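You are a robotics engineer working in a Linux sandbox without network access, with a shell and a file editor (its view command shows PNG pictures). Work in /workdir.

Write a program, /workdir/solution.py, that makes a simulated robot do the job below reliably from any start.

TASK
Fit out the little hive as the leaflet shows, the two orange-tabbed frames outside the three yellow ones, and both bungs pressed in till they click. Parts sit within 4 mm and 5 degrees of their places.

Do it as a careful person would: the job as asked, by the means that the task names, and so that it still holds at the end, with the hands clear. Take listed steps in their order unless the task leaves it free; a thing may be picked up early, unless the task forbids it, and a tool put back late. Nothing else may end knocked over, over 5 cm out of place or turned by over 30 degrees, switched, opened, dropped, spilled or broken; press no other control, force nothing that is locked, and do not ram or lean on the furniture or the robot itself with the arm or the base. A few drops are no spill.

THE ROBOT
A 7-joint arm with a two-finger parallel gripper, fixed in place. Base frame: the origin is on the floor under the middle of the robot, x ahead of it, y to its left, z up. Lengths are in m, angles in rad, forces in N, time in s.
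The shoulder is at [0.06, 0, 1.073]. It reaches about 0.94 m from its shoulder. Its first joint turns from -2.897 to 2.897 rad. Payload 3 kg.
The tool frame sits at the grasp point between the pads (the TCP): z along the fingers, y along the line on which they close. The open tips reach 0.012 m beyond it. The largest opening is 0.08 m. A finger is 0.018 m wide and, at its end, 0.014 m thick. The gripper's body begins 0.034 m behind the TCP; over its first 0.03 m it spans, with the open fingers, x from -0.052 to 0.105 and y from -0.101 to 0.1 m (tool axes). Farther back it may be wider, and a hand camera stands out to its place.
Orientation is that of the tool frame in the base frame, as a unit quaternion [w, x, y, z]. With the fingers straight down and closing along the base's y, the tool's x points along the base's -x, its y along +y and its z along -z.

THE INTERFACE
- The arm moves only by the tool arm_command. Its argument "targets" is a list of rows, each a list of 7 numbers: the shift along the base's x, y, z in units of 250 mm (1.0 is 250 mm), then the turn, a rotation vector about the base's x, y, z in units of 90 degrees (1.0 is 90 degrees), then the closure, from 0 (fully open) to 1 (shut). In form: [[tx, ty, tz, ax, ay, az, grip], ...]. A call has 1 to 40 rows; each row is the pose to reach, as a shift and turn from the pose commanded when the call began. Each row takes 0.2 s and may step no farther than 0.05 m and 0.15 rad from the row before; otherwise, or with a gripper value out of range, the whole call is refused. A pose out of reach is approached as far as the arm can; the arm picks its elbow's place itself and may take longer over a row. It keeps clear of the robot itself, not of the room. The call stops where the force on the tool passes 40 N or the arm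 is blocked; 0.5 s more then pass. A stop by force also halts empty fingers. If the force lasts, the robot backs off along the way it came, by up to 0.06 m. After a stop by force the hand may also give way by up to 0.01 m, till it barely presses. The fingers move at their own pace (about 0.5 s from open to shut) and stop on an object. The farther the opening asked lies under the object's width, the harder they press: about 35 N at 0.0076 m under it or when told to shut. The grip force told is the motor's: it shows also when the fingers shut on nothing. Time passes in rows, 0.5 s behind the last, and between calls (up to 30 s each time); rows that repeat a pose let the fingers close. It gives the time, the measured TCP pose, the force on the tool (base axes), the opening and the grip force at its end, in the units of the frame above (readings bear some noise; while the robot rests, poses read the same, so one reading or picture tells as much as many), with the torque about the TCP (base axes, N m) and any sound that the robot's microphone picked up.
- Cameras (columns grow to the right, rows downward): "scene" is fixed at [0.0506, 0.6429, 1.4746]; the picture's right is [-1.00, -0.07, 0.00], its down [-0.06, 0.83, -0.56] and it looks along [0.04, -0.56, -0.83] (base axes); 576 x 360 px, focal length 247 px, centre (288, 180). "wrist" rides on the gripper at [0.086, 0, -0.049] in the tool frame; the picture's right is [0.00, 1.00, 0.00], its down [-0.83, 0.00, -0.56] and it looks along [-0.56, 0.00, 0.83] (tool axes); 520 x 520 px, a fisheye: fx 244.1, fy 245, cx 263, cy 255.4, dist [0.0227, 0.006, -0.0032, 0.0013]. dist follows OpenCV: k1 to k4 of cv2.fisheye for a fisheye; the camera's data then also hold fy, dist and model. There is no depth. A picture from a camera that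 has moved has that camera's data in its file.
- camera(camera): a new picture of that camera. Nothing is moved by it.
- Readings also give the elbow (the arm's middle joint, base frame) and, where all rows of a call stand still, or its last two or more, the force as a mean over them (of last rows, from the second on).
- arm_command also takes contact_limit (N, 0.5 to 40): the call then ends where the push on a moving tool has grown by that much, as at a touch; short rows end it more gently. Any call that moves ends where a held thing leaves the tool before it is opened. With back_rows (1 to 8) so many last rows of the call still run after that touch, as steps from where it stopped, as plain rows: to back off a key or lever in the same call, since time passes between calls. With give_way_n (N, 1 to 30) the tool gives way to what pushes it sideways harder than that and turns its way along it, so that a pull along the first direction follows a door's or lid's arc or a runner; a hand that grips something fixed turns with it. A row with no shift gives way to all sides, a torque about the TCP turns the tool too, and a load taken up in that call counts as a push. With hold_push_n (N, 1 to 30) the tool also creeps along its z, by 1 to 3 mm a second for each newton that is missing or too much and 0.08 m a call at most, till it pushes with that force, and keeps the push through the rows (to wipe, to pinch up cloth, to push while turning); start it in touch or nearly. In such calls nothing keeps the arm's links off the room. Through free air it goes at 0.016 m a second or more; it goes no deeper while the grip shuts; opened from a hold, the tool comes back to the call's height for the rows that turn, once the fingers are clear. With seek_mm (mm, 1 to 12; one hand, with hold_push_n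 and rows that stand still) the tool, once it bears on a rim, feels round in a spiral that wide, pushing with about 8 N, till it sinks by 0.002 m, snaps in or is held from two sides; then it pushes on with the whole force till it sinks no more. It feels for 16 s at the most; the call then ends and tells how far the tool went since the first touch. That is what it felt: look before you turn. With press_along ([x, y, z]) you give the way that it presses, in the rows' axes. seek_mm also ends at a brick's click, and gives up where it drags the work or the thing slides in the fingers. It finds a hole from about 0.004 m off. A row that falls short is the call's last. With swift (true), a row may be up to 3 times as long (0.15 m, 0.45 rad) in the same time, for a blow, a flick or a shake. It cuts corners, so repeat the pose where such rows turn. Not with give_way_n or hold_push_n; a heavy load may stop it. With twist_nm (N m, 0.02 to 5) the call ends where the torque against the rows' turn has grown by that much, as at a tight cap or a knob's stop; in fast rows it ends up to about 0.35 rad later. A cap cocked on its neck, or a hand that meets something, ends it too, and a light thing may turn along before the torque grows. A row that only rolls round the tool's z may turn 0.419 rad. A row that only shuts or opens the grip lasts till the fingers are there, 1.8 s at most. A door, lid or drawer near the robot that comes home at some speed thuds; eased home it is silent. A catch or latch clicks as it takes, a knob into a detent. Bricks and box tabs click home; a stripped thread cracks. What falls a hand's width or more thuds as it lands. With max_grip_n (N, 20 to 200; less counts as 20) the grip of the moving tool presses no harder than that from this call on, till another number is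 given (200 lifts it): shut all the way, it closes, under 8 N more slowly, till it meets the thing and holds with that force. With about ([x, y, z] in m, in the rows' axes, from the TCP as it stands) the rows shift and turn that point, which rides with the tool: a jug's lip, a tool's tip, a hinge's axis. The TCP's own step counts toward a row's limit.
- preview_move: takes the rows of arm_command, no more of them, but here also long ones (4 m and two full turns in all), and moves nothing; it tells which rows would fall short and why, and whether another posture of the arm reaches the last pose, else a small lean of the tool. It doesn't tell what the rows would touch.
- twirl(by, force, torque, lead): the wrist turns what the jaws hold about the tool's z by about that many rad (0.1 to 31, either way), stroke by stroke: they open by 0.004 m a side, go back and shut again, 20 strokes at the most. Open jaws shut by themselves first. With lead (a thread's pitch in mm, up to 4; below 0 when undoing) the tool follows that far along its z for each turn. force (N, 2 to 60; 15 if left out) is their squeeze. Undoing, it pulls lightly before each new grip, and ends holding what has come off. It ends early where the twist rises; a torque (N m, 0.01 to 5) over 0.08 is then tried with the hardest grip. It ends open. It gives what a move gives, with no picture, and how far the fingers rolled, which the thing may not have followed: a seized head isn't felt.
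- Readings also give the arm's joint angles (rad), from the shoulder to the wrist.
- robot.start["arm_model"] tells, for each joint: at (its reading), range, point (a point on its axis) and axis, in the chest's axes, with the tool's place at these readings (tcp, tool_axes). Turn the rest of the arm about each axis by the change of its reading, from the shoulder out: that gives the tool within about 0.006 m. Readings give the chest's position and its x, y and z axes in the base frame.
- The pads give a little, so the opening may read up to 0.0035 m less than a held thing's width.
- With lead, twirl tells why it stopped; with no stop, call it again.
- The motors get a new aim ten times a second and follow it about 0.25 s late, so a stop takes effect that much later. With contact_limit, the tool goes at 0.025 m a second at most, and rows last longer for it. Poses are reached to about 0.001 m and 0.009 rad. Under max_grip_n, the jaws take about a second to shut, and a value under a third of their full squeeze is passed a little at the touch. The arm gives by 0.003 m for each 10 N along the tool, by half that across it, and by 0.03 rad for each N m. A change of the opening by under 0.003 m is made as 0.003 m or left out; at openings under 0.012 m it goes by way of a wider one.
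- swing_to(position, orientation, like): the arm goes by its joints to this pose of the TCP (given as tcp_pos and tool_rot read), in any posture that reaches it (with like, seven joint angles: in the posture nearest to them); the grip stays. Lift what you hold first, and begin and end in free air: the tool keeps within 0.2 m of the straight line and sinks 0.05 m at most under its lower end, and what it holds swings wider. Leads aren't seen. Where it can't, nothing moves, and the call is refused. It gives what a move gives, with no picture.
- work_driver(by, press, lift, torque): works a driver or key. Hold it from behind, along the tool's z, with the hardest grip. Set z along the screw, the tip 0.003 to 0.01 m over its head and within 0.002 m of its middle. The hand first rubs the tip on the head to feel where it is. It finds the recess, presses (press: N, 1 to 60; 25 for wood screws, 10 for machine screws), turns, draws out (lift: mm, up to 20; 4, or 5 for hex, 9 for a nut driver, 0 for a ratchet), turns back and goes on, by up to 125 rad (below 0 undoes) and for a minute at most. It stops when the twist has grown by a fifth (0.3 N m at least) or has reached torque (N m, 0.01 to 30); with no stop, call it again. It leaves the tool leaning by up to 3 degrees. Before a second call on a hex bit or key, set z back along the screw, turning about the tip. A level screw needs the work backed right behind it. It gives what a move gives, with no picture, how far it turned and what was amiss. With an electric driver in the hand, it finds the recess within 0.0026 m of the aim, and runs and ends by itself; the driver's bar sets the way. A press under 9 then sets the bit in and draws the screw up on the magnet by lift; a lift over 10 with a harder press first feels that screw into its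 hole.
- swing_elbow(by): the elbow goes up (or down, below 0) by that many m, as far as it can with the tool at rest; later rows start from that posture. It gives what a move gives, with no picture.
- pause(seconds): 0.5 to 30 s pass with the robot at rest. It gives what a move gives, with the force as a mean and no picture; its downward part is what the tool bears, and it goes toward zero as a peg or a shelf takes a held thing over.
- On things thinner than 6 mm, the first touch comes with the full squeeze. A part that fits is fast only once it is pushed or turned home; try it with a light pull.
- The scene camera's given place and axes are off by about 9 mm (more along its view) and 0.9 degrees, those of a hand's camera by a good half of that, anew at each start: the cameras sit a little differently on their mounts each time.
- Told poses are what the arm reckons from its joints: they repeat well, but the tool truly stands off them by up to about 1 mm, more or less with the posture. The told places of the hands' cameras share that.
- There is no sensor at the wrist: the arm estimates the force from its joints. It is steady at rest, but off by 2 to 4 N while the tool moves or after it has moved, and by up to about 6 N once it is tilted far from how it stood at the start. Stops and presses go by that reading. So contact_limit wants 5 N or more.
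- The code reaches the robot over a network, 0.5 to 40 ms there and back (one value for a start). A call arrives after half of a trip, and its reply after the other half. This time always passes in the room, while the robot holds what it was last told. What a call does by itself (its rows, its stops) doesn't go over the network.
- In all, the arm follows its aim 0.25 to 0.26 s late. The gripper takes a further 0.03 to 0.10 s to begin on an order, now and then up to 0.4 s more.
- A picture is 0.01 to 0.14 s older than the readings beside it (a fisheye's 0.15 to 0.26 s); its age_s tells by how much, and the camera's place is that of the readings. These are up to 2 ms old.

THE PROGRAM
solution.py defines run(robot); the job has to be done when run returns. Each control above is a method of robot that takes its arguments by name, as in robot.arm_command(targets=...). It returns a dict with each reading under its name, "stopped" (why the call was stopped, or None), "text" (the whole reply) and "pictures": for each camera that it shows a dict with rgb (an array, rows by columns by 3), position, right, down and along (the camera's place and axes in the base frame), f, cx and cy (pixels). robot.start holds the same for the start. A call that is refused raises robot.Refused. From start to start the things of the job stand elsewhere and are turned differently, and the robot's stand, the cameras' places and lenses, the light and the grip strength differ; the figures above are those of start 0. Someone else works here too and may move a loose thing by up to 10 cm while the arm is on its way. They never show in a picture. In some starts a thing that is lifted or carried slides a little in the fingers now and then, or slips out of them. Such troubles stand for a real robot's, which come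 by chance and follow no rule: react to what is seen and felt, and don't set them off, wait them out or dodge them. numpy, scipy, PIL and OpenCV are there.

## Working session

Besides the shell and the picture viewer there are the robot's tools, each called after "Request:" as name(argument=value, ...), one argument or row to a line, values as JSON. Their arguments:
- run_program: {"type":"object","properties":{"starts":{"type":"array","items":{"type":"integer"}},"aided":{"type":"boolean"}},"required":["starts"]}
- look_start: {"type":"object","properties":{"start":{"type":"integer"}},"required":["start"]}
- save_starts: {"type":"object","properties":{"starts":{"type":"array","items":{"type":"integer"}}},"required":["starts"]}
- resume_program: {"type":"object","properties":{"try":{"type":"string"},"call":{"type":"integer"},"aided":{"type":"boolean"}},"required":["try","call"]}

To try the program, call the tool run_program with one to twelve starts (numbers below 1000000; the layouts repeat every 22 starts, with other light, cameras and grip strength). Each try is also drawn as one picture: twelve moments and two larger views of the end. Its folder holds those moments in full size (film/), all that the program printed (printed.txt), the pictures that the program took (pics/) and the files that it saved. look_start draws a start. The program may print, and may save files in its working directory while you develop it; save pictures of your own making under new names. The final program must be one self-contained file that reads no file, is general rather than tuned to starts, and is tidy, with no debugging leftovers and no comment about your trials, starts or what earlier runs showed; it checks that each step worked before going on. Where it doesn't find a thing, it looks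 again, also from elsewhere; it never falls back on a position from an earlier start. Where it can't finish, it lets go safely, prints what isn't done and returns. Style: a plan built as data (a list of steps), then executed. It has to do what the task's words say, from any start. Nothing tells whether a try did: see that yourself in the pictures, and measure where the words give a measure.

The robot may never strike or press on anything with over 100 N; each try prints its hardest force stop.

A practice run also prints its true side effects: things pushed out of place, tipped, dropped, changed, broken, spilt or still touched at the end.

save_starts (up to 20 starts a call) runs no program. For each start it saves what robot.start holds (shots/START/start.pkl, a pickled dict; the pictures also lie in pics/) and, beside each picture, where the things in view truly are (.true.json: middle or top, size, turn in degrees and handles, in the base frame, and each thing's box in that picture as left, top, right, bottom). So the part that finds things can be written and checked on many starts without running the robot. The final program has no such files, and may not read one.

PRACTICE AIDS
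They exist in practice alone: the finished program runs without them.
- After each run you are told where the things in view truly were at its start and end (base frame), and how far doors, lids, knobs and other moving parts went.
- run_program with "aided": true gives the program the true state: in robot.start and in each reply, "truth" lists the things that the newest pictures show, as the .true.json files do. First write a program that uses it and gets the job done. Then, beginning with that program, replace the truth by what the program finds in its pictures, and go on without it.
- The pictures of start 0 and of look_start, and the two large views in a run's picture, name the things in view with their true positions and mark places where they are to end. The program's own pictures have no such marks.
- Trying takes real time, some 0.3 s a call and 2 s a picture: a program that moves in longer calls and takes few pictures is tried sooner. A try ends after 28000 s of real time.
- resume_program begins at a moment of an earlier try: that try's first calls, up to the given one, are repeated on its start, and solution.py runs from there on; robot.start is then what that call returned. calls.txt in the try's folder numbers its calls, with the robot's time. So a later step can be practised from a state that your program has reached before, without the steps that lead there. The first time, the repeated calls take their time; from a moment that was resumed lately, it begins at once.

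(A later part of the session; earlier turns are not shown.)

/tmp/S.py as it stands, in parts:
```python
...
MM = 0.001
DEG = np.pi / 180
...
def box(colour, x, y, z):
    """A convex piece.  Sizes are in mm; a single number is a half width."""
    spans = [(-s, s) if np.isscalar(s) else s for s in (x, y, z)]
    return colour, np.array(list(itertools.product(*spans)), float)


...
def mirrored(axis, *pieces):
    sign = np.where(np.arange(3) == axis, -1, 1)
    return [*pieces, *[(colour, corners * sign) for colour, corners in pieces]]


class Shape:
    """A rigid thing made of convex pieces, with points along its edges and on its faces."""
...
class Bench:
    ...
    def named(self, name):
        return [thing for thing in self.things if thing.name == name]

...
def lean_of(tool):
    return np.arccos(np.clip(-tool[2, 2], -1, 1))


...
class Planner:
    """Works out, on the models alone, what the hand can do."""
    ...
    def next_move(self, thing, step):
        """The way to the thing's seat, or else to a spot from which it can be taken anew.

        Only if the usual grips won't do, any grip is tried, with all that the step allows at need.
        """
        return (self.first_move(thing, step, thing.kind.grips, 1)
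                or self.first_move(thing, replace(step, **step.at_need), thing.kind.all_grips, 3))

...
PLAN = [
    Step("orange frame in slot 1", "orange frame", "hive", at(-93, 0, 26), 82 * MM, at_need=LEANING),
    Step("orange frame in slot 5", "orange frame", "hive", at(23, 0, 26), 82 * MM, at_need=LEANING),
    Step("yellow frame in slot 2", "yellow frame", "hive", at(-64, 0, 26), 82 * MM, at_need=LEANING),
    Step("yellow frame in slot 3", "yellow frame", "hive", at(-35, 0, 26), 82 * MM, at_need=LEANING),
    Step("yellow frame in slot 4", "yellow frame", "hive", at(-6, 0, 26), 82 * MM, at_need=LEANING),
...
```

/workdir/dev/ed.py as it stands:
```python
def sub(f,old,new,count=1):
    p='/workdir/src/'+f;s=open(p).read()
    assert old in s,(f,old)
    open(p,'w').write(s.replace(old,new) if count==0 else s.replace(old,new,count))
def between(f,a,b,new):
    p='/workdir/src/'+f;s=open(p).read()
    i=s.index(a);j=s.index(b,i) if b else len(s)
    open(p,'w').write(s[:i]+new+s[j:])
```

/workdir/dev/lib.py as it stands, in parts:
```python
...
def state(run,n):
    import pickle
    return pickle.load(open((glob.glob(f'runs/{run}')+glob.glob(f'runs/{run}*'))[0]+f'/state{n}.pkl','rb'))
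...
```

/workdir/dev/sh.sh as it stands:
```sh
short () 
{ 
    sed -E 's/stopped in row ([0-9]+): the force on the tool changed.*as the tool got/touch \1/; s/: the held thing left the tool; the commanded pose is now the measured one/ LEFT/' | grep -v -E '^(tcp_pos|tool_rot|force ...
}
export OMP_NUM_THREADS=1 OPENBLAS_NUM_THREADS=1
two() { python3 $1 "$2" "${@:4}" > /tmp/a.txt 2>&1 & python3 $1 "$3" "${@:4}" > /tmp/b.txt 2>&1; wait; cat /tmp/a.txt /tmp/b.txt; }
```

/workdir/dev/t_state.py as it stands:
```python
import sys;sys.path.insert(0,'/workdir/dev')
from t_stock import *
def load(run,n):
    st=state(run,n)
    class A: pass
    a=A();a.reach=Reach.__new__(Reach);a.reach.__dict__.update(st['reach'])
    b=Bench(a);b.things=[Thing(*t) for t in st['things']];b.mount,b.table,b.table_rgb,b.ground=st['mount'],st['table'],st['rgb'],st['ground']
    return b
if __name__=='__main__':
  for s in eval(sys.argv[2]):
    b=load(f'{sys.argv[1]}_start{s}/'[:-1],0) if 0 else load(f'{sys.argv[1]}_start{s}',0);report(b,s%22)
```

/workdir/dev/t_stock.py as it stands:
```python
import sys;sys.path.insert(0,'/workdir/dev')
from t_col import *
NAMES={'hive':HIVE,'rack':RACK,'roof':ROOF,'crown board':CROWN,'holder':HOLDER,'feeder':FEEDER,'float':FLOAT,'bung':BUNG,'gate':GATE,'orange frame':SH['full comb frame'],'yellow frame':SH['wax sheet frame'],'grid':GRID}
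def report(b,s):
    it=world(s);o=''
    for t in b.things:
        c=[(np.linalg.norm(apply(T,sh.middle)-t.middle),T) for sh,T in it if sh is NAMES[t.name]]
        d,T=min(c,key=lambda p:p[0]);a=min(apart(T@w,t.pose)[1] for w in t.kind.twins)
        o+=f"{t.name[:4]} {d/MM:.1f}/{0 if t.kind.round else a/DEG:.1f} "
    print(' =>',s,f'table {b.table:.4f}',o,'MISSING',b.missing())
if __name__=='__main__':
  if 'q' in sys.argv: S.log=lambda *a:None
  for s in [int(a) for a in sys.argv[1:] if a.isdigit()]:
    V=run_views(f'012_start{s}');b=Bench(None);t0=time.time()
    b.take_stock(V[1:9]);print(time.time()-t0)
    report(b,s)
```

View /workdir/dev/m.png

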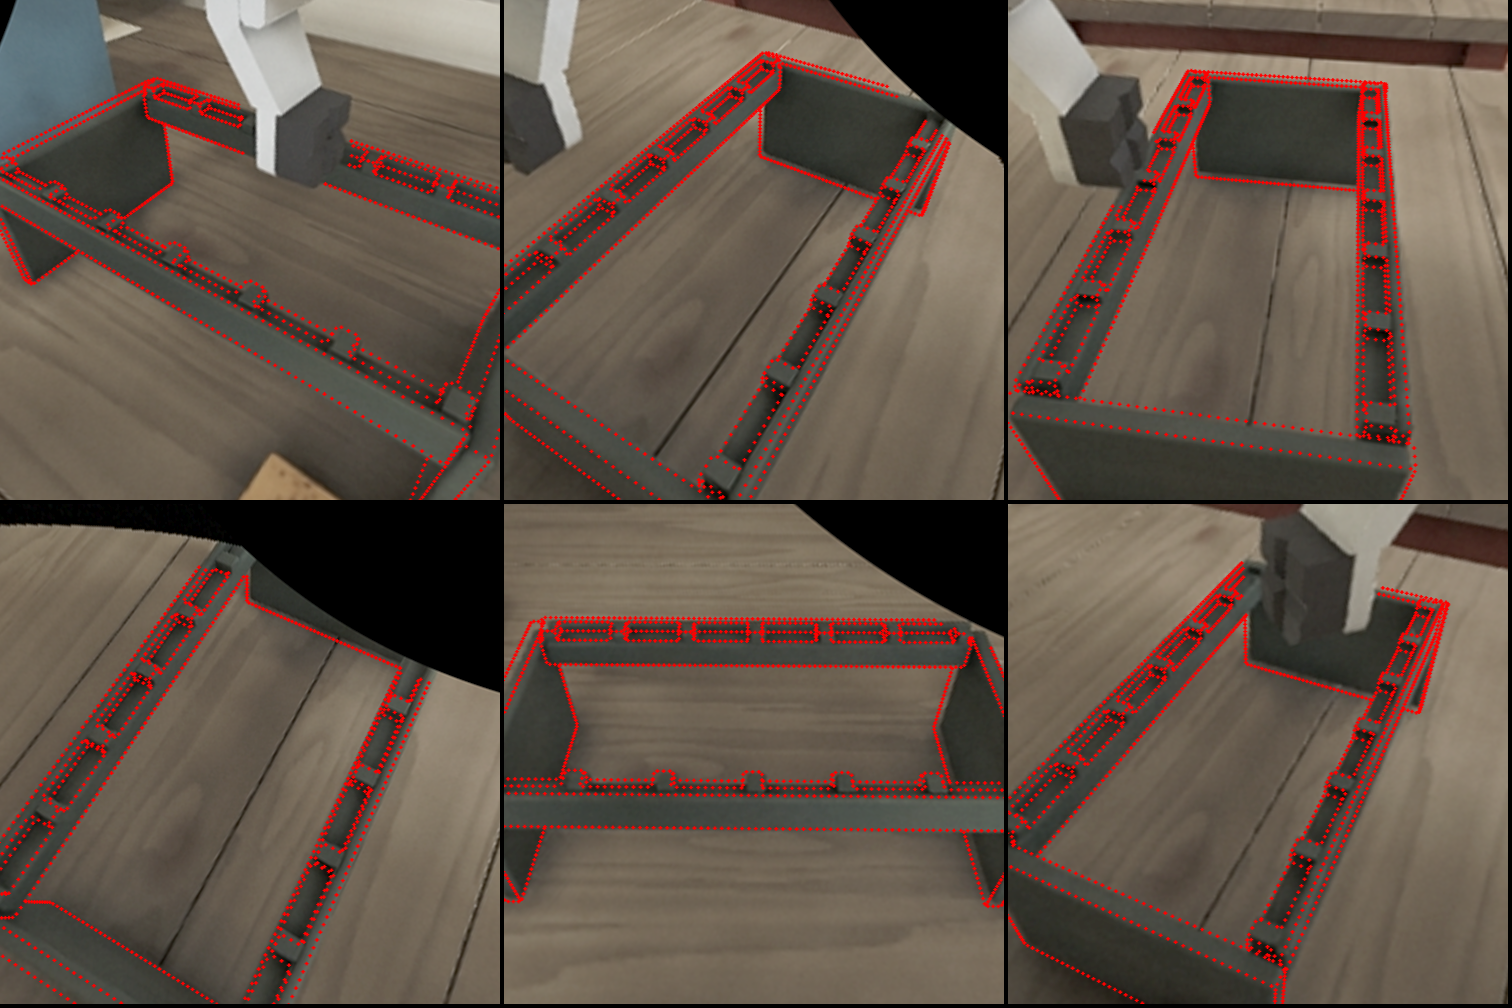

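```bash
cd /workdir; . dev/sh.sh; python3 - <<'E'
import sys;sys.path.insert(0,'dev')
from ed import *
between('b_models.py','RACK = Shape([','HOLDER =','''RACK = Shape([
    *mirrored(1, box("dark", 65, (120, 130), (0, 80))),
    *mirrored(0, box("dark", (51, 65), 120, (62, 80)), box("dark", (60, 65), 118, (80, 85.5)),
              *[box("dark", (51, 60), (y - 4, y + 4), (80, 85.5)) for y in range(-114, 115, 38)])], pitch=4)
''')
E
cat > dev/t_next.py <<'E'
import sys;sys.path.insert(0,'/workdir/dev')
from t_state import *
def route(run,n,step,taken=None,most=5):
    b=load(run,n);P=Planner(b);st=PLAN[step];t0=time.time()
    taken=state(run,n).get('taken') if taken is None else taken
    th=b.things[taken] if taken is not None else [t for t in b.named(st.part) if not t.fitted][0]
    o=f'{run} {n} {th.name} at {(th.middle/MM).round()} tilt {np.arccos(th.pose[2,2].clip(-1,1))/DEG:.0f}: '
    for k in range(most):
        w=P.next_move(th,st)
        if not w: o+='STUCK';break
        o+=f"[{lean_of(th.pose@w.grip.pose)/DEG:.0f}>{lean_of(w.goal@w.grip.pose)/DEG:.0f} w{w.grip.width/MM:.0f}/{w.opening/MM:.0f} at{(w.grip.pose[:3,3]/MM).round()} tilt{np.arccos(w.goal[2,2].clip(-1,1))/DEG:.0f} {'drag' if w.drag else ''}{'FINAL' if w.final else (w.rest[:2,3]/MM).round()}] "
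        if w.final: break
        th.pose=w.rest
    print(o,f'{time.time()-t0:.0f}s',flush=True)
    return b,P,th
if __name__=='__main__':
    for a in eval(sys.argv[1]): route(*a)
E
for s in 2 4 7 13; do echo "## $s"; grep -B7 -m1 "GAVE UP" runs/022_start$s/log.txt | short 160; done; python3 dev/t_next.py "[('022_start1',11,11)]"
```

```text
## 2
   search orange frame [643.29, 643.21, 643.09, 642.9, 642.84, 642.7, 641.67, 636.99] [[649.0, -38.0, 749.0]]
   seen orange frame 0.78 0.9 [648.7, -38.75, 749.23] 87.5
   TRUTH look 13 [([0.649, -0.038, 0.749], 88)] hive frame [-203.54, -102.43, 9.04]
  state 103
   search orange frame [608.39, 608.22, 608.2, 608.0, 608.0, 607.72, 586.2, 580.81] [[649.0, -39.0, 750.0]]
   seen orange frame 0.76 0.92 [648.96, -38.72, 749.23] 87.5
   TRUTH look 19 [([0.649, -0.038, 0.749], 88)] hive frame [-203.31, -102.54, 9.04]
GAVE UP there is no way to bring the orange frame to its place
## 4
   left (0, 0) 0.85 [1.1, -0.3, 5.0] [-0.12, 0.02, -0.06]
   confirm hive 0.7 0.94 [0.1, 0.5, 0.0, 0.0, 0.0, -0.2]
   sits orange frame 0.9 [-1.7, -0.4, -1.5, 0.1, 2.4, 0.6]
== orange frame in slot 5 209.7
   search orange frame [551.94, 551.52, 551.5, 551.48, 551.46, 551.09, 529.39, 520.84] [[869.0, 45.0, 750.0]]
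   seen orange frame 0.74 0.94 [868.98, 45.06, 749.29] 87.5
   TRUTH look 19 [([0.869, 0.044, 0.749], 88)] hive frame [-186.42, 48.16, 9.04]
GAVE UP there is no way to bring the orange frame to its place
## 7
   search orange frame [526.82, 526.71, 526.71, 526.69, 525.84, 524.77, 501.22, 499.9] [[823.0, 36.0, 749.0]]
   seen orange frame 0.76 0.9 [822.84, 35.77, 748.44] 87.5
   TRUTH look 13 [([0.822, 0.036, 0.749], 88)] hive frame [178.43, 53.71, 9.04]
  state 103
   search orange frame [601.97, 600.17, 599.89, 599.01, 594.68, 594.47, 594.1, 594.01] [[823.0, 36.0, 750.0]]
   seen orange frame 0.72 0.89 [823.1, 35.59, 748.44] 87.5
   TRUTH look 19 [([0.822, 0.036, 0.749], 88)] hive frame [178.64, 53.95, 9.04]
GAVE UP there is no way to bring the orange frame to its place
## 13
   search orange frame [14.14, 7.16, 4.79, 4.48, 4.24, 3.09, 1.95, 1.88] [[615.0, 39.0, 786.0]]
   seen orange frame 0.28 0.57 [614.96, 40.49, 786.36] 16.74
   search orange frame [7.19, 5.61, 4.48, 4.05, 3.73, 3.17, 2.86, 1.73] [[707.0, -86.0, 799.0]]
   seen orange frame 0.64 0.07 [703.45, -86.7, 796.24] 0.55
   search orange frame [8.54, 6.64, 4.11, 3.87, 3.22, 2.82, 2.69, 2.59] [[702.0, -11.0, 798.0]]
   seen orange frame 0.68 0.1 [704.59, -10.23, 796.58] 0.71
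   TRUTH look 10 [([0.618, 0.039, 0.795], 140)] hive frame [-37.04, -185.67, 228.04]
GAVE UP the orange frame is not to be seen
022_start1 11 bung at [675.  40. 751.] tilt 0: [9>9 w30/46 at[ 0.  4. 24.] tilt0 FINAL]  4s
```

```bash
cd /workdir; ls; wc -l src/*; ls dev; ls runs 2>/dev/null | tail -30; cat dev/sh.sh
```

```text
dev
pics
runs
shots
solution.py
src
start0
   206 src/a_geometry.py
   222 src/b_models.py
   260 src/c_vision.py
   250 src/d_search.py
   177 src/e_arm.py
   349 src/f_bench.py
   256 src/g_planner.py
   286 src/h_job.py
    60 src/i_plan.py
  2066 total
ba.py
base.py
build.py
cal006.npy
ed.py
geo.py
kin.py
lay.py
lib.py
looks.py
m.png
m2.png
meas.py
mont.py
mount14.pkl
mounts.pkl
mounts12.pkl
plan_lay.py
resume.py
sh.sh
survey_old.py
t_cal.py
t_col.py
t_find.py
t_hand.py
t_held.py
t_hunt.py
t_hunt2.py
t_mod.py
t_next.py
t_plan.py
t_route.py
t_state.py
t_stock.py
t_tint.py
tints.pkl
tries.py
verify.py
x_data.py
x_drop.py
x_log.py
x_slip.py
020_start0
020_start10
020_start13
020_start2
020_start21
020_start3
020_start4
020_start7
021_start30
021_start31
021_start32
021_start33
021_start34
021_start35
021_start36
021_start37
021_start38
021_start39
021_start40
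021_start41
022_start0
022_start1
022_start10
022_start13
022_start2
022_start21
022_start3
022_start4
022_start7
022_start8
short () 
{ 
    sed -E 's/stopped in row ([0-9]+): the force on the tool changed.*as the tool got/touch \1/; s/: the held thing left the tool; the commanded pose is now the measured one/ LEFT/' | grep -v -E '^(tcp_pos|tool_rot|force|wrist_t|gripper_w|grip_f|joint|elbow|chest|time_s)' | cut -c1-${1:-150}
}
export OMP_NUM_THREADS=1 OPENBLAS_NUM_THREADS=1
two() { python3 $1 "$2" "${@:4}" > /tmp/a.txt 2>&1 & python3 $1 "$3" "${@:4}" > /tmp/b.txt 2>&1; wait; cat /tmp/a.txt /tmp/b.txt; }
```

```bash
cd /workdir; cat src/a_geometry.py src/b_models.py
```

```text
"""Fit out the little hive as its leaflet shows.

The hand camera is calibrated on the spot, and every thing is found by fitting
a model of its edges to the pictures.  Grips are chosen by checking reach and
clearance against those models.  The job itself is the list PLAN near the end.
"""
import copy
import itertools
from dataclasses import dataclass, field, replace
from functools import cached_property

import cv2
import numpy as np
from numpy.linalg import inv
from scipy.optimize import least_squares
from scipy.spatial import ConvexHull, cKDTree
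from scipy.spatial.transform import Rotation

MM = 0.001
DEG = np.pi / 180
def log(*a): print(*[np.round(np.array(x, float), 2).tolist() if isinstance(x, (float, np.floating, np.ndarray)) else x for x in a], file=open("log.txt", "a"), flush=True) #DEV
def off(a, b): return np.r_[(inv(a) @ b)[:3, 3] / MM, rotvec(inv(a) @ b) / DEG].round(1) #DEV


# ---------------------------------------------------------------- poses

def shift(x=0.0, y=0.0, z=0.0):
    pose = np.eye(4)
    pose[:3, 3] = x, y, z
    return pose


def at(x, y, z):
    """A shift given in mm."""
    return shift(x * MM, y * MM, z * MM)


def turn(x=0.0, y=0.0, z=0.0):
    """The pose that turns by this rotation vector."""
    pose = np.eye(4)
    pose[:3, :3] = cv2.Rodrigues(np.array([x, y, z], float))[0]
    return pose


def apply(pose, points):
    return points @ pose[:3, :3].T + pose[:3, 3]


def apply_each(poses, points):
    return points @ poses[:, :3, :3].transpose(0, 2, 1) + poses[:, None, :3, 3]


def rotvec(pose):
    return Rotation.from_matrix(pose[:3, :3]).as_rotvec()


def heading(pose, axis=0):
    return np.arctan2(pose[1, axis], pose[0, axis])


def wrap(angle):
    return (angle + np.pi) % (2 * np.pi) - np.pi


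def unit(vectors):
    return vectors / (np.linalg.norm(vectors, axis=-1, keepdims=True) + 1e-12)


def turned_up(pose, up, about):
    """The pose, turned about a point of its own frame till a direction of that frame points straight up."""
    now, point = pose[:3, :3] @ up, apply(pose, about)
    axis = np.cross(now, (0, 0, 1))
    return shift(*point) @ turn(*(unit(axis) * np.arctan2(np.linalg.norm(axis), now[2]))) @ shift(*-point) @ pose


def apart(a, b):
    """Distance and angle between two poses."""
    return np.linalg.norm(a[:3, 3] - b[:3, 3]), np.linalg.norm(rotvec(inv(a) @ b))


# ---------------------------------------------------------------- shapes

def box(colour, x, y, z):
    """A convex piece.  Sizes are in mm; a single number is a half width."""
    spans = [(-s, s) if np.isscalar(s) else s for s in (x, y, z)]
    return colour, np.array(list(itertools.product(*spans)), float)


def prism(colour, axis, span, outline):
    """An outline in the other two axes, drawn out along one axis."""
    return colour, np.array([np.insert(np.array(p, float), axis, s) for s in span for p in outline])


def rod(colour, *rings, x=0.0):
    """A round piece, given by its rings (radius, z)."""
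    return colour, np.array([(x + r * np.cos(a), r * np.sin(a), z) for r, z in rings for a in np.arange(24) * 15 * DEG])


def mirrored(axis, *pieces):
    sign = np.where(np.arange(3) == axis, -1, 1)
    return [*pieces, *[(colour, corners * sign) for colour, corners in pieces]]


class Shape:
    """A rigid thing made of convex pieces, with points along its edges and on its faces."""

    def __init__(self, pieces, pitch=3.0):
        self.colours = np.array([colour for colour, _ in pieces])
        self.pieces = [corners * MM for _, corners in pieces]
        self.corners = np.vstack(self.pieces)
        self.low, self.high = self.corners.min(0), self.corners.max(0)
        self.middle = (self.low + self.high) / 2
        self.radius = np.linalg.norm(self.corners - self.middle, axis=1).max()
        hulls = [ConvexHull(corners) for corners in self.pieces]
        planes = [np.unique(hull.equations.round(7), axis=0) for hull in hulls]
        self.planes = np.vstack(planes)
        self.first = np.cumsum([0] + [len(p) for p in planes[:-1]])
        self._sample_edges(hulls, pitch * MM)
        self._sample_faces(hulls, pitch * MM)
        self.balance = self.face.mean(0)

    def _sample_edges(self, hulls, pitch):
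        rows = []
        for owner, hull in enumerate(hulls):
            for i, j in ((i, j) for i, near in enumerate(hull.neighbors) for j in near if j > i):
                one, two = hull.equations[i, :3], hull.equations[j, :3]
                if one @ two < 0.9999:
                    a, b = hull.points[np.intersect1d(hull.simplices[i], hull.simplices[j])]
                    count = max(1, round(np.linalg.norm(b - a) / pitch))
                    rows += [np.r_[a + (b - a) * (k + 0.5) / count, unit(b - a), one, two, owner]
                             for k in range(count)]
        rows = np.array(rows)
        points, one, two = rows[:, :3], rows[:, 6:9], rows[:, 9:12]
        own = self.colours[rows[:, 12].astype(int)]
        beyond = [self.colour_at(points + 0.15 * MM * way) for way in (one - two, two - one, one + two)]
        seam = ((beyond[0] == own) & (beyond[1] == "") | (beyond[1] == own) & (beyond[0] == "")) & (beyond[2] == "")
        buried = (beyond[0] != "") & (beyond[1] != "") & (beyond[2] != "")
        keep = ~seam & ~buried
        self.edge, self.tangent, self.one, self.two = points[keep], rows[keep, 3:6], one[keep], two[keep]
        self.smooth = (self.one * self.two).sum(1) > 0.95
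        self.outline = np.vstack([self.corners, self.edge])

    def _sample_faces(self, hulls, pitch):
        random = np.random.default_rng(0)
        points, normals, colours = [], [], []
        for colour, hull in zip(self.colours, hulls):
            for (a, b, c), plane in zip(hull.points[hull.simplices], hull.equations):
                area = np.linalg.norm(np.cross(b - a, c - a)) / 2
                weights = random.dirichlet((1.5, 1.5, 1.5), int(area / (1.6 * pitch) ** 2 + random.random()))
                points += list(weights @ (a, b, c))
                normals += [plane[:3]] * len(weights)
                colours += [colour] * len(weights)
        points, normals = np.array(points), np.array(normals)
        keep = self.distance(points + 0.15 * MM * normals) > 0
        self.face, self.normal, self.face_colour = points[keep], normals[keep], np.array(colours)[keep]

    def _gaps(self, points):
        return np.maximum.reduceat(points @ self.planes[:, :3].T + self.planes[:, 3], self.first, axis=-1)

    def distance(self, points):
        """How far the points lie outside, at the least; below zero inside."""
        return self._gaps(points).min(-1)

    def colour_at(self, points):
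        gaps = self._gaps(points)
        return np.where(gaps.min(1) < 0, self.colours[gaps.argmin(1)], "")

    def first_hit(self, eye, points, grow=-0.05 * MM):
        """The share of the way from the eye to each point that is free of the shape, and the piece that ends it."""
        rays = points - eye
        nearest = np.clip(rays @ (self.middle - eye) / (rays * rays).sum(1), 0, 1)
        close = np.linalg.norm(eye + nearest[:, None] * rays - self.middle, axis=1) < self.radius + grow + MM
        share, piece = np.ones(len(points)), np.zeros(len(points), int)
        if close.any():
            outside = (self.planes[:, :3] @ eye + self.planes[:, 3] - grow).astype(np.float32)
            rate = (rays[close] @ self.planes[:, :3].T + 1e-12).astype(np.float32)
            crossing = -outside / rate
            enters = np.maximum(np.maximum.reduceat(np.where(rate < 0, crossing, 0), self.first, axis=1), 0)
            leaves = np.minimum.reduceat(np.where(rate > 0, crossing, 1), self.first, axis=1)
            enters[enters >= np.minimum(leaves, 1)] = 1
            share[close], piece[close] = enters.min(1), enters.argmin(1)
        return share, piece

    def hides(self, eye, points, grow=-0.05 * MM):
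        """Which of the points can't be seen from the eye."""
        return self.first_hit(eye, points, grow)[0] < 1


def gap(one, two, enough=15 * MM):
    """The clearance between two placed shapes, as far as it matters; below zero where they overlap."""
    (a, pose_a), (b, pose_b) = one, two
    least = enough
    if np.linalg.norm(apply(pose_a, a.middle) - apply(pose_b, b.middle)) < a.radius + b.radius + enough:
        b_in_a = inv(pose_a) @ pose_b
        corners = apply(b_in_a, b.corners)
        if (corners.min(0) < a.high + enough).all() and (corners.max(0) > a.low - enough).all():
            for shape, points in ((a, apply(b_in_a, b.outline)), (b, apply(inv(b_in_a), a.corners))):
                points = points[((points > shape.low - enough) & (points < shape.high + enough)).all(1)]
                least = min(least, shape.distance(points).min(initial=enough))
    return least


def clearance(parts, others):
    return min([gap(part, other) for part in parts for other in others], default=1.0)


# ---------------------------------------------------------------- the hand and the kit

PALM = Shape([
    ("hand", np.array([(a * x, b * y, z) for x, y, z in ((18, 96, -34), (22, 101, -42), (32, 101, -106))
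                       for a in (-1, 1) for b in (-1, 1)], float)),
    box("hand", (-53, -20), 18, (-82, -45.5)),
    prism("hand", 1, (-14, 14), [(86, -47), (106, -59), (94, -79), (28, -106), (25, -90)]),
    prism("hand", 2, (-150, -106), [(-48, 48), (20, 102), (48, 48), (48, -48), (-50, -85), (-85, -50)]),
    box("hand", 62, 62, (-270, -150))], pitch=6)
FINGER = Shape([
    box("hand", 9, (0, 14), (-6, 12)),
    prism("hand", 0, (-10.5, 10.5), [(3, -6), (14, -6), (26, -22), (26, -34), (3, -34)])], pitch=3)

SPACERS = ((-110, -104), (-82, -75), (-53, -46), (-24, -17), (5, 12), (34, 41), (55, 60), (106, 110))
FRONT_PIECES = [box("wood", 45, (-102, -70), (2, 14)), box("white", (-93, -67), (-70.5, -70), (52, 80))]
HIVE_FRONT = Shape(FRONT_PIECES)
HIVE_BLOCK = Shape([box("blue", 123, 69, (0, 130))], pitch=20)
HIVE = Shape([
    box("wood", 124, 70, (0, 14)), *FRONT_PIECES,
    *mirrored(0, box("blue", (118, 124), 70, (14, 131)), box("wood", (110, 118), 64, (14, 122)),
              box("metal", (26.5, 33), (-75.5, -70), (14, 50)),
              box("metal", (20, 33), (-78.5, -75.5), (14, 46))),
    *mirrored(1, box("blue", 118, (64, 70), (14, 131)), box("wood", 110, (59, 64), (14, 122)),
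              box("wood", 110, (50, 59), (14, 96)),
              *[prism("wood", 1, (50, 59), [(a, 96), (a, 101), ((a + b) / 2, 105.5), (b, 101), (b, 96)])
                for a, b in SPACERS])], pitch=4)
SLOTS = (-93, -64, -35, -6, 23, 47.5, 83)


def frame_shape(tab, wax, thickness):
    return Shape([box("wood", 10, 58, (69.3, 79.7)), box(tab, 4.5, 15, (79.7, 94)),
                  *mirrored(1, box("wood", 7, (39, 45), (0, 69.3))), box("wood", 4.6, 39, (0, 6)),
                  box(wax, thickness / 2, 39, (6, 69.3))])


GRID = Shape([box("grey", 6, 58, (75.3, 85.7)), box("grey", 4.5, 15, (85.7, 100)), box("stripes", 1.5, 47, (0, 75.3))])
FEEDER = Shape([
    box("green", 19, 44, (0, 3)),
    *mirrored(0, box("green", (19, 21.8), 47, (0, 37.5))),
    *mirrored(1, box("green", 19, (44, 47), (0, 37.5)), box("green", 21.8, (47, 58), (27, 37.5)),
              box("green", 11.8, (44, 50), (37.5, 52)))])
FLOAT = Shape([box("cork", 16.2, 41.5, (0, 12)), rod("cork", (6, 10), (6, 44), (4, 46))], pitch=2.5)
GATE = Shape([
    box("gold", 25.3, (-4, 0), (10, 50)),
    *[box("gold", (x - 2.5, x + 2.5), (-4, 0), (0.7, 10)) for x in (-23, -11.5, 0, 11.5, 23)],
    box("gold", 7.5, (-24, -4), (36, 50)), box("gold", 7.5, (-24, -14), (50, 66))], pitch=2)
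CROWN = Shape([box("pine", 117, 63, (0, 8)), rod("cork", (12, 6), (12, 26), (8.5, 29)),
               *[rod("hole", (11, 7.9), (11, 8.1), x=x) for x in (-70, 70)]], pitch=4)
BUNG = Shape([rod("cork", (8.8, 0), (10.3, 2), (10.3, 7)),
              rod("red", (15, 7), (15, 19.5), (14.7, 20.7), (14.1, 21.8), (13, 23))], pitch=2)
ROOF = Shape([
    *mirrored(0, box("blue", (126, 131), 76.5, (0, 30))), *mirrored(1, box("blue", 126, (71.5, 76.5), (0, 30))),
    prism("blue", 0, (-131, 131), [(-76.5, 30), (76.5, 30), (0, 51)]),
    *mirrored(1, prism("slate", 0, (-135, 135), [(0, 51.3), (0, 54.3), (84, 32.5), (84, 29.5)]),
              prism("cork", 0, (-60, 60), [(0, 54.3), (0, 74), (7.7, 74), (7.7, 52.3)]))], pitch=3)
RACK = Shape([
    *mirrored(1, box("dark", 65, (120, 130), (0, 80))),
    *mirrored(0, box("dark", (51, 65), 120, (62, 80)), box("dark", (60, 65), 118, (80, 85.5)),
              *[box("dark", (51, 60), (y - 4, y + 4), (80, 85.5)) for y in range(-114, 115, 38)])], pitch=4)
HOLDER = Shape([box("dark", 16, 35, (0, 6)), *mirrored(0, box("dark", (2.75, 12), 35, (6, 26)))], pitch=2.5)


def hand_parts(tool, opening):
    return [(PALM, tool), (FINGER, tool @ shift(y=opening / 2)),
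            (FINGER, tool @ turn(z=np.pi) @ shift(y=opening / 2))]


def grounded(shape, pose, level=0.0):
    """The pose, raised or lowered till the shape's lowest corner is on the level."""
    return shift(z=level - apply(pose, shape.corners)[:, 2].min()) @ pose


def resting(shape, x=0, y=0):
    """The pose in which the shape, turned by so many degrees, lies on the level z = 0 with its middle over the origin."""
    pose = turn(x * DEG, y * DEG)
    return grounded(shape, shift(*-apply(pose, shape.middle)) @ pose)


@dataclass(eq=False)
class Grip:
    """Where the tool is in a thing's frame, how wide the thing is there, and how little the grip is liked.

    A grip that isn't square to the thing's faces will do for dragging only.
    """
    pose: np.ndarray
    width: float
    cost: float
    square: bool = True


def pinch(centre, azimuth, width, cost=0.0, backs=(0, 3), leans=range(-180, 180, 15)):
    """The grips that close on this spot along a level line: from all round that line, camera to either side."""
    line = at(*centre) @ turn(z=(azimuth - 90) * DEG)
    return [Grip(line @ turn(y=np.pi + lean * DEG) @ turn(z=side) @ shift(z=-back * MM), width * MM, cost + 0.06 * back)
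            for lean in leans for side in (0, np.pi) for back in backs]


def roof_drags():
    """Grips on the roof's handle, rolled over its farther top edge.  They reach where square grips don't."""
    grips = []
    for x, side, roll, lean in itertools.product((0, -48, 48), (-1, 1), (0, 8, 15, 22, 30), range(-40, 41, 10)):
        bite = 14 - 0.28 * roll
        width = (16 + bite * np.sin(roll * DEG)) / np.cos(roll * DEG)
        tip = 9 * abs(np.sin(lean * DEG)) + 12 * np.cos(lean * DEG)
        edge = at(x, 8 * side, 74) @ turn(x=side * roll * DEG)
        grips += [Grip(edge @ grip.pose, grip.width, 0.5 + abs(x) / 150 + roll / 15, square=False)
                  for grip in pinch((0, -side * width / 2, tip - bite), 90, width, 0, (0,), (lean,))]
    return grips


def odd_grips(shape, count=7000, most=450):
    """Grips on two opposite sides of any of the shape's pieces, from any side: for a thing that has fallen."""
    random = np.random.default_rng(4)
    pad = np.array([(x, 0, z) for x in np.linspace(-8, 8, 6) for z in np.linspace(-5, 11, 6)]) * MM
    grips = []
    for (colour, corners), axis in itertools.product(zip(shape.colours, shape.pieces), range(3)):
        low, high = corners.min(0), corners.max(0)
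        width = high[axis] - low[axis]
        if not 5.5 * MM < width < 70 * MM or colour == "comb":
            continue
        line = np.eye(3)[axis] * random.choice([-1, 1], (count, 1))
        along = unit(np.cross(line, random.normal(size=(count, 3))))
        places = np.where(line, (low + high) / 2, random.uniform(low - 8 * MM, high + 8 * MM, (count, 3)))
        poses = np.tile(np.eye(4), (count, 1, 1))
        poses[:, :3] = np.stack([np.cross(line, along), line, along, places], -1)
        one, two = (shape.distance(apply_each(poses, pad + (0, side * (width / 2 - MM), 0))) < 0 for side in (-1, 1))
        bites = (one & two).mean(1)
        fingers = np.vstack([apply(pose, finger.outline) for finger, pose in hand_parts(np.eye(4), width + 3 * MM)[1:]])
        fitting = (Grip(pose, width, 2 * max(0.6 - bite, 0) + np.linalg.norm(apply(inv(pose), shape.balance)[::2]) / 0.15)
                   for pose, bite in zip(poses, bites)
                   if bite > 0.2 and shape.distance(apply(pose, fingers)).min() > 0.5 * MM
                   and gap((PALM, pose), (shape, np.eye(4))) > 2 * MM)
        grips += itertools.islice(fitting, most)
    return grips


@dataclass
class Kind:
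    """A sort of thing.

    colours: what it is told by.  lies: how it is turned when at rest, the handiest way first.  stowed: how it is kept.
    twins: the turns that leave it looking the same.  vague: a smaller slide in the fingers can't be told.
    """
    shape: Shape
    colours: tuple
    grips: list = field(default_factory=list)
    lies: tuple = ((0, 0),)
    stowed: list = field(default_factory=list)
    twins: list = field(default_factory=lambda: [np.eye(4), turn(z=np.pi)])
    round: bool = False
    vague: float = 0.0

    @cached_property
    def rests(self):
        return [resting(self.shape, *angles) for angles in self.lies]

    @cached_property
    def all_grips(self):
        return self.grips + [replace(grip, cost=grip.cost + 0.5) for grip in odd_grips(self.shape)]

    @cached_property
    def landings(self):
        """The ways to set it down: (rest, tilted pose from which it drops into that rest, cost)."""
        landings = []
        for (rank, rest), twin in itertools.product(enumerate(self.rests), self.twins):
            if not any(np.allclose((rest @ twin)[2], other[2], atol=0.01) for other, _, _ in landings):
                landings.append((rest @ twin, rest @ twin, 0.2 * rank))
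                for axis in np.array([(1, 0), (-1, 0), (0, 1), (0, -1)]) * DEG:
                    tilted = [grounded(self.shape, turn(*(axis * angle)) @ rest @ twin) for angle in range(0, 91, 5)]
                    rising = np.diff([apply(pose, self.shape.balance)[2] for pose in tilted]) > 0
                    safe = int(0.62 * np.argmin(np.r_[rising, False]))
                    landings += [(rest @ twin, tilted[k], 0.2 * rank + 0.3 + 0.1 * k) for k in range(2, safe + 1, 2)]
        return landings

    def same(self, a, b, distance, angle):
        """Whether two poses are alike, twins aside."""
        if np.linalg.norm(apply(a, self.shape.middle) - apply(b, self.shape.middle)) > distance:
            return False
        if self.round:
            return a[:3, 2] @ b[:3, 2] > np.cos(angle)
        return apart(self.nearest(a, b), b)[1] < angle

    def nearest(self, pose, other):
        """The twin of the pose that is turned most like the other."""
        return max((pose @ twin for twin in self.twins), key=lambda twin: np.trace(twin[:3, :3].T @ other[:3, :3]))


def hanging_kind(shape, colours, lies):
    top = shape.high[2] / MM
    return Kind(shape, colours, pinch((0, 0, top - 1.3), 90, 30), lies, [at(0, 0, 104 - top)])


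KINDS = {
    "hive": Kind(HIVE, ("blue",), [g for y in (-64.5, 64.5) for g in pinch((0, y, 120), 90, 11, 0, (0,), (-15, 0, 15))],
                 twins=[np.eye(4)]),
    "rack": Kind(RACK, ("dark",)),
    "holder": Kind(HOLDER, ("dark",)),
    "orange frame": hanging_kind(frame_shape("orange", "comb", 14), ("orange", "wood"), ((0, 0), (0, 87.5))),
    "yellow frame": hanging_kind(frame_shape("yellow", "sheet", 2), ("yellow", "wood"), ((0, 0), (0, 87.5))),
    "grid": hanging_kind(GRID, ("grey",), ((0, 86.6),)),
    "feeder": Kind(FEEDER, ("green",),
                   pinch((0, 45.5, 51), 0, 24) + pinch((0, -45.5, 51), 0, 24) + pinch((0, 0, 28), 0, 44),
                   ((0, 0), (0, 90), (180, 0))),
    "float": Kind(FLOAT, ("cork",),
                  [g for azimuth in (0, 45, 90, 135) for g in pinch((0, 0, 39), azimuth, 12, 0.2 * (azimuth != 90), (0, 4, 9))],
                  ((0, 0), (0, 90), (0, 109))),
    "gate": Kind(GATE, ("gold",),
                 pinch((0, -19, 62), 0, 15, 0, (0, 3, 6), range(-60, 100, 5))
                 + pinch((0, -11, 61.5), 0, 15, 0.3, (0,), (-105, -90, -75))
                 + [g for z in (40, 30, 18) for g in pinch((0, -2, z), 0, 51, (40 - z) / 50, (0, 4))]
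                 + [Grip(at(0, 0, 25) @ turn(x=-np.pi / 2) @ g.pose, g.width, g.cost) for g in pinch((0, 0, 0), 90, 50, 0.6)],
                 ((90, 0), (61, 0), (-90, 0)), twins=[np.eye(4)]),
    "crown board": Kind(CROWN, ("pine",),
                        [g for azimuth in (0, 45, 90, 135)
                         for g in pinch((0, 0, 22), azimuth, 24, 0.3 * (azimuth != 0), leans=range(-45, 46, 15))]),
    "bung": Kind(BUNG, ("red",), [g for azimuth in range(0, 180, 20) for g in pinch((0, 0, 21.5), azimuth, 30, 0, (0, 2))],
                 ((0, 0), (48.5, 0), (90, 0), (180, 0)), twins=[turn(z=a * DEG) for a in range(0, 360, 40)], round=True),
    "roof": Kind(ROOF, ("slate", "cork"), pinch((0, 0, 68), 90, 16, 0, (0, 2), range(-40, 41, 10)) + roof_drags(),
                 vague=2.8 * MM),
}
```

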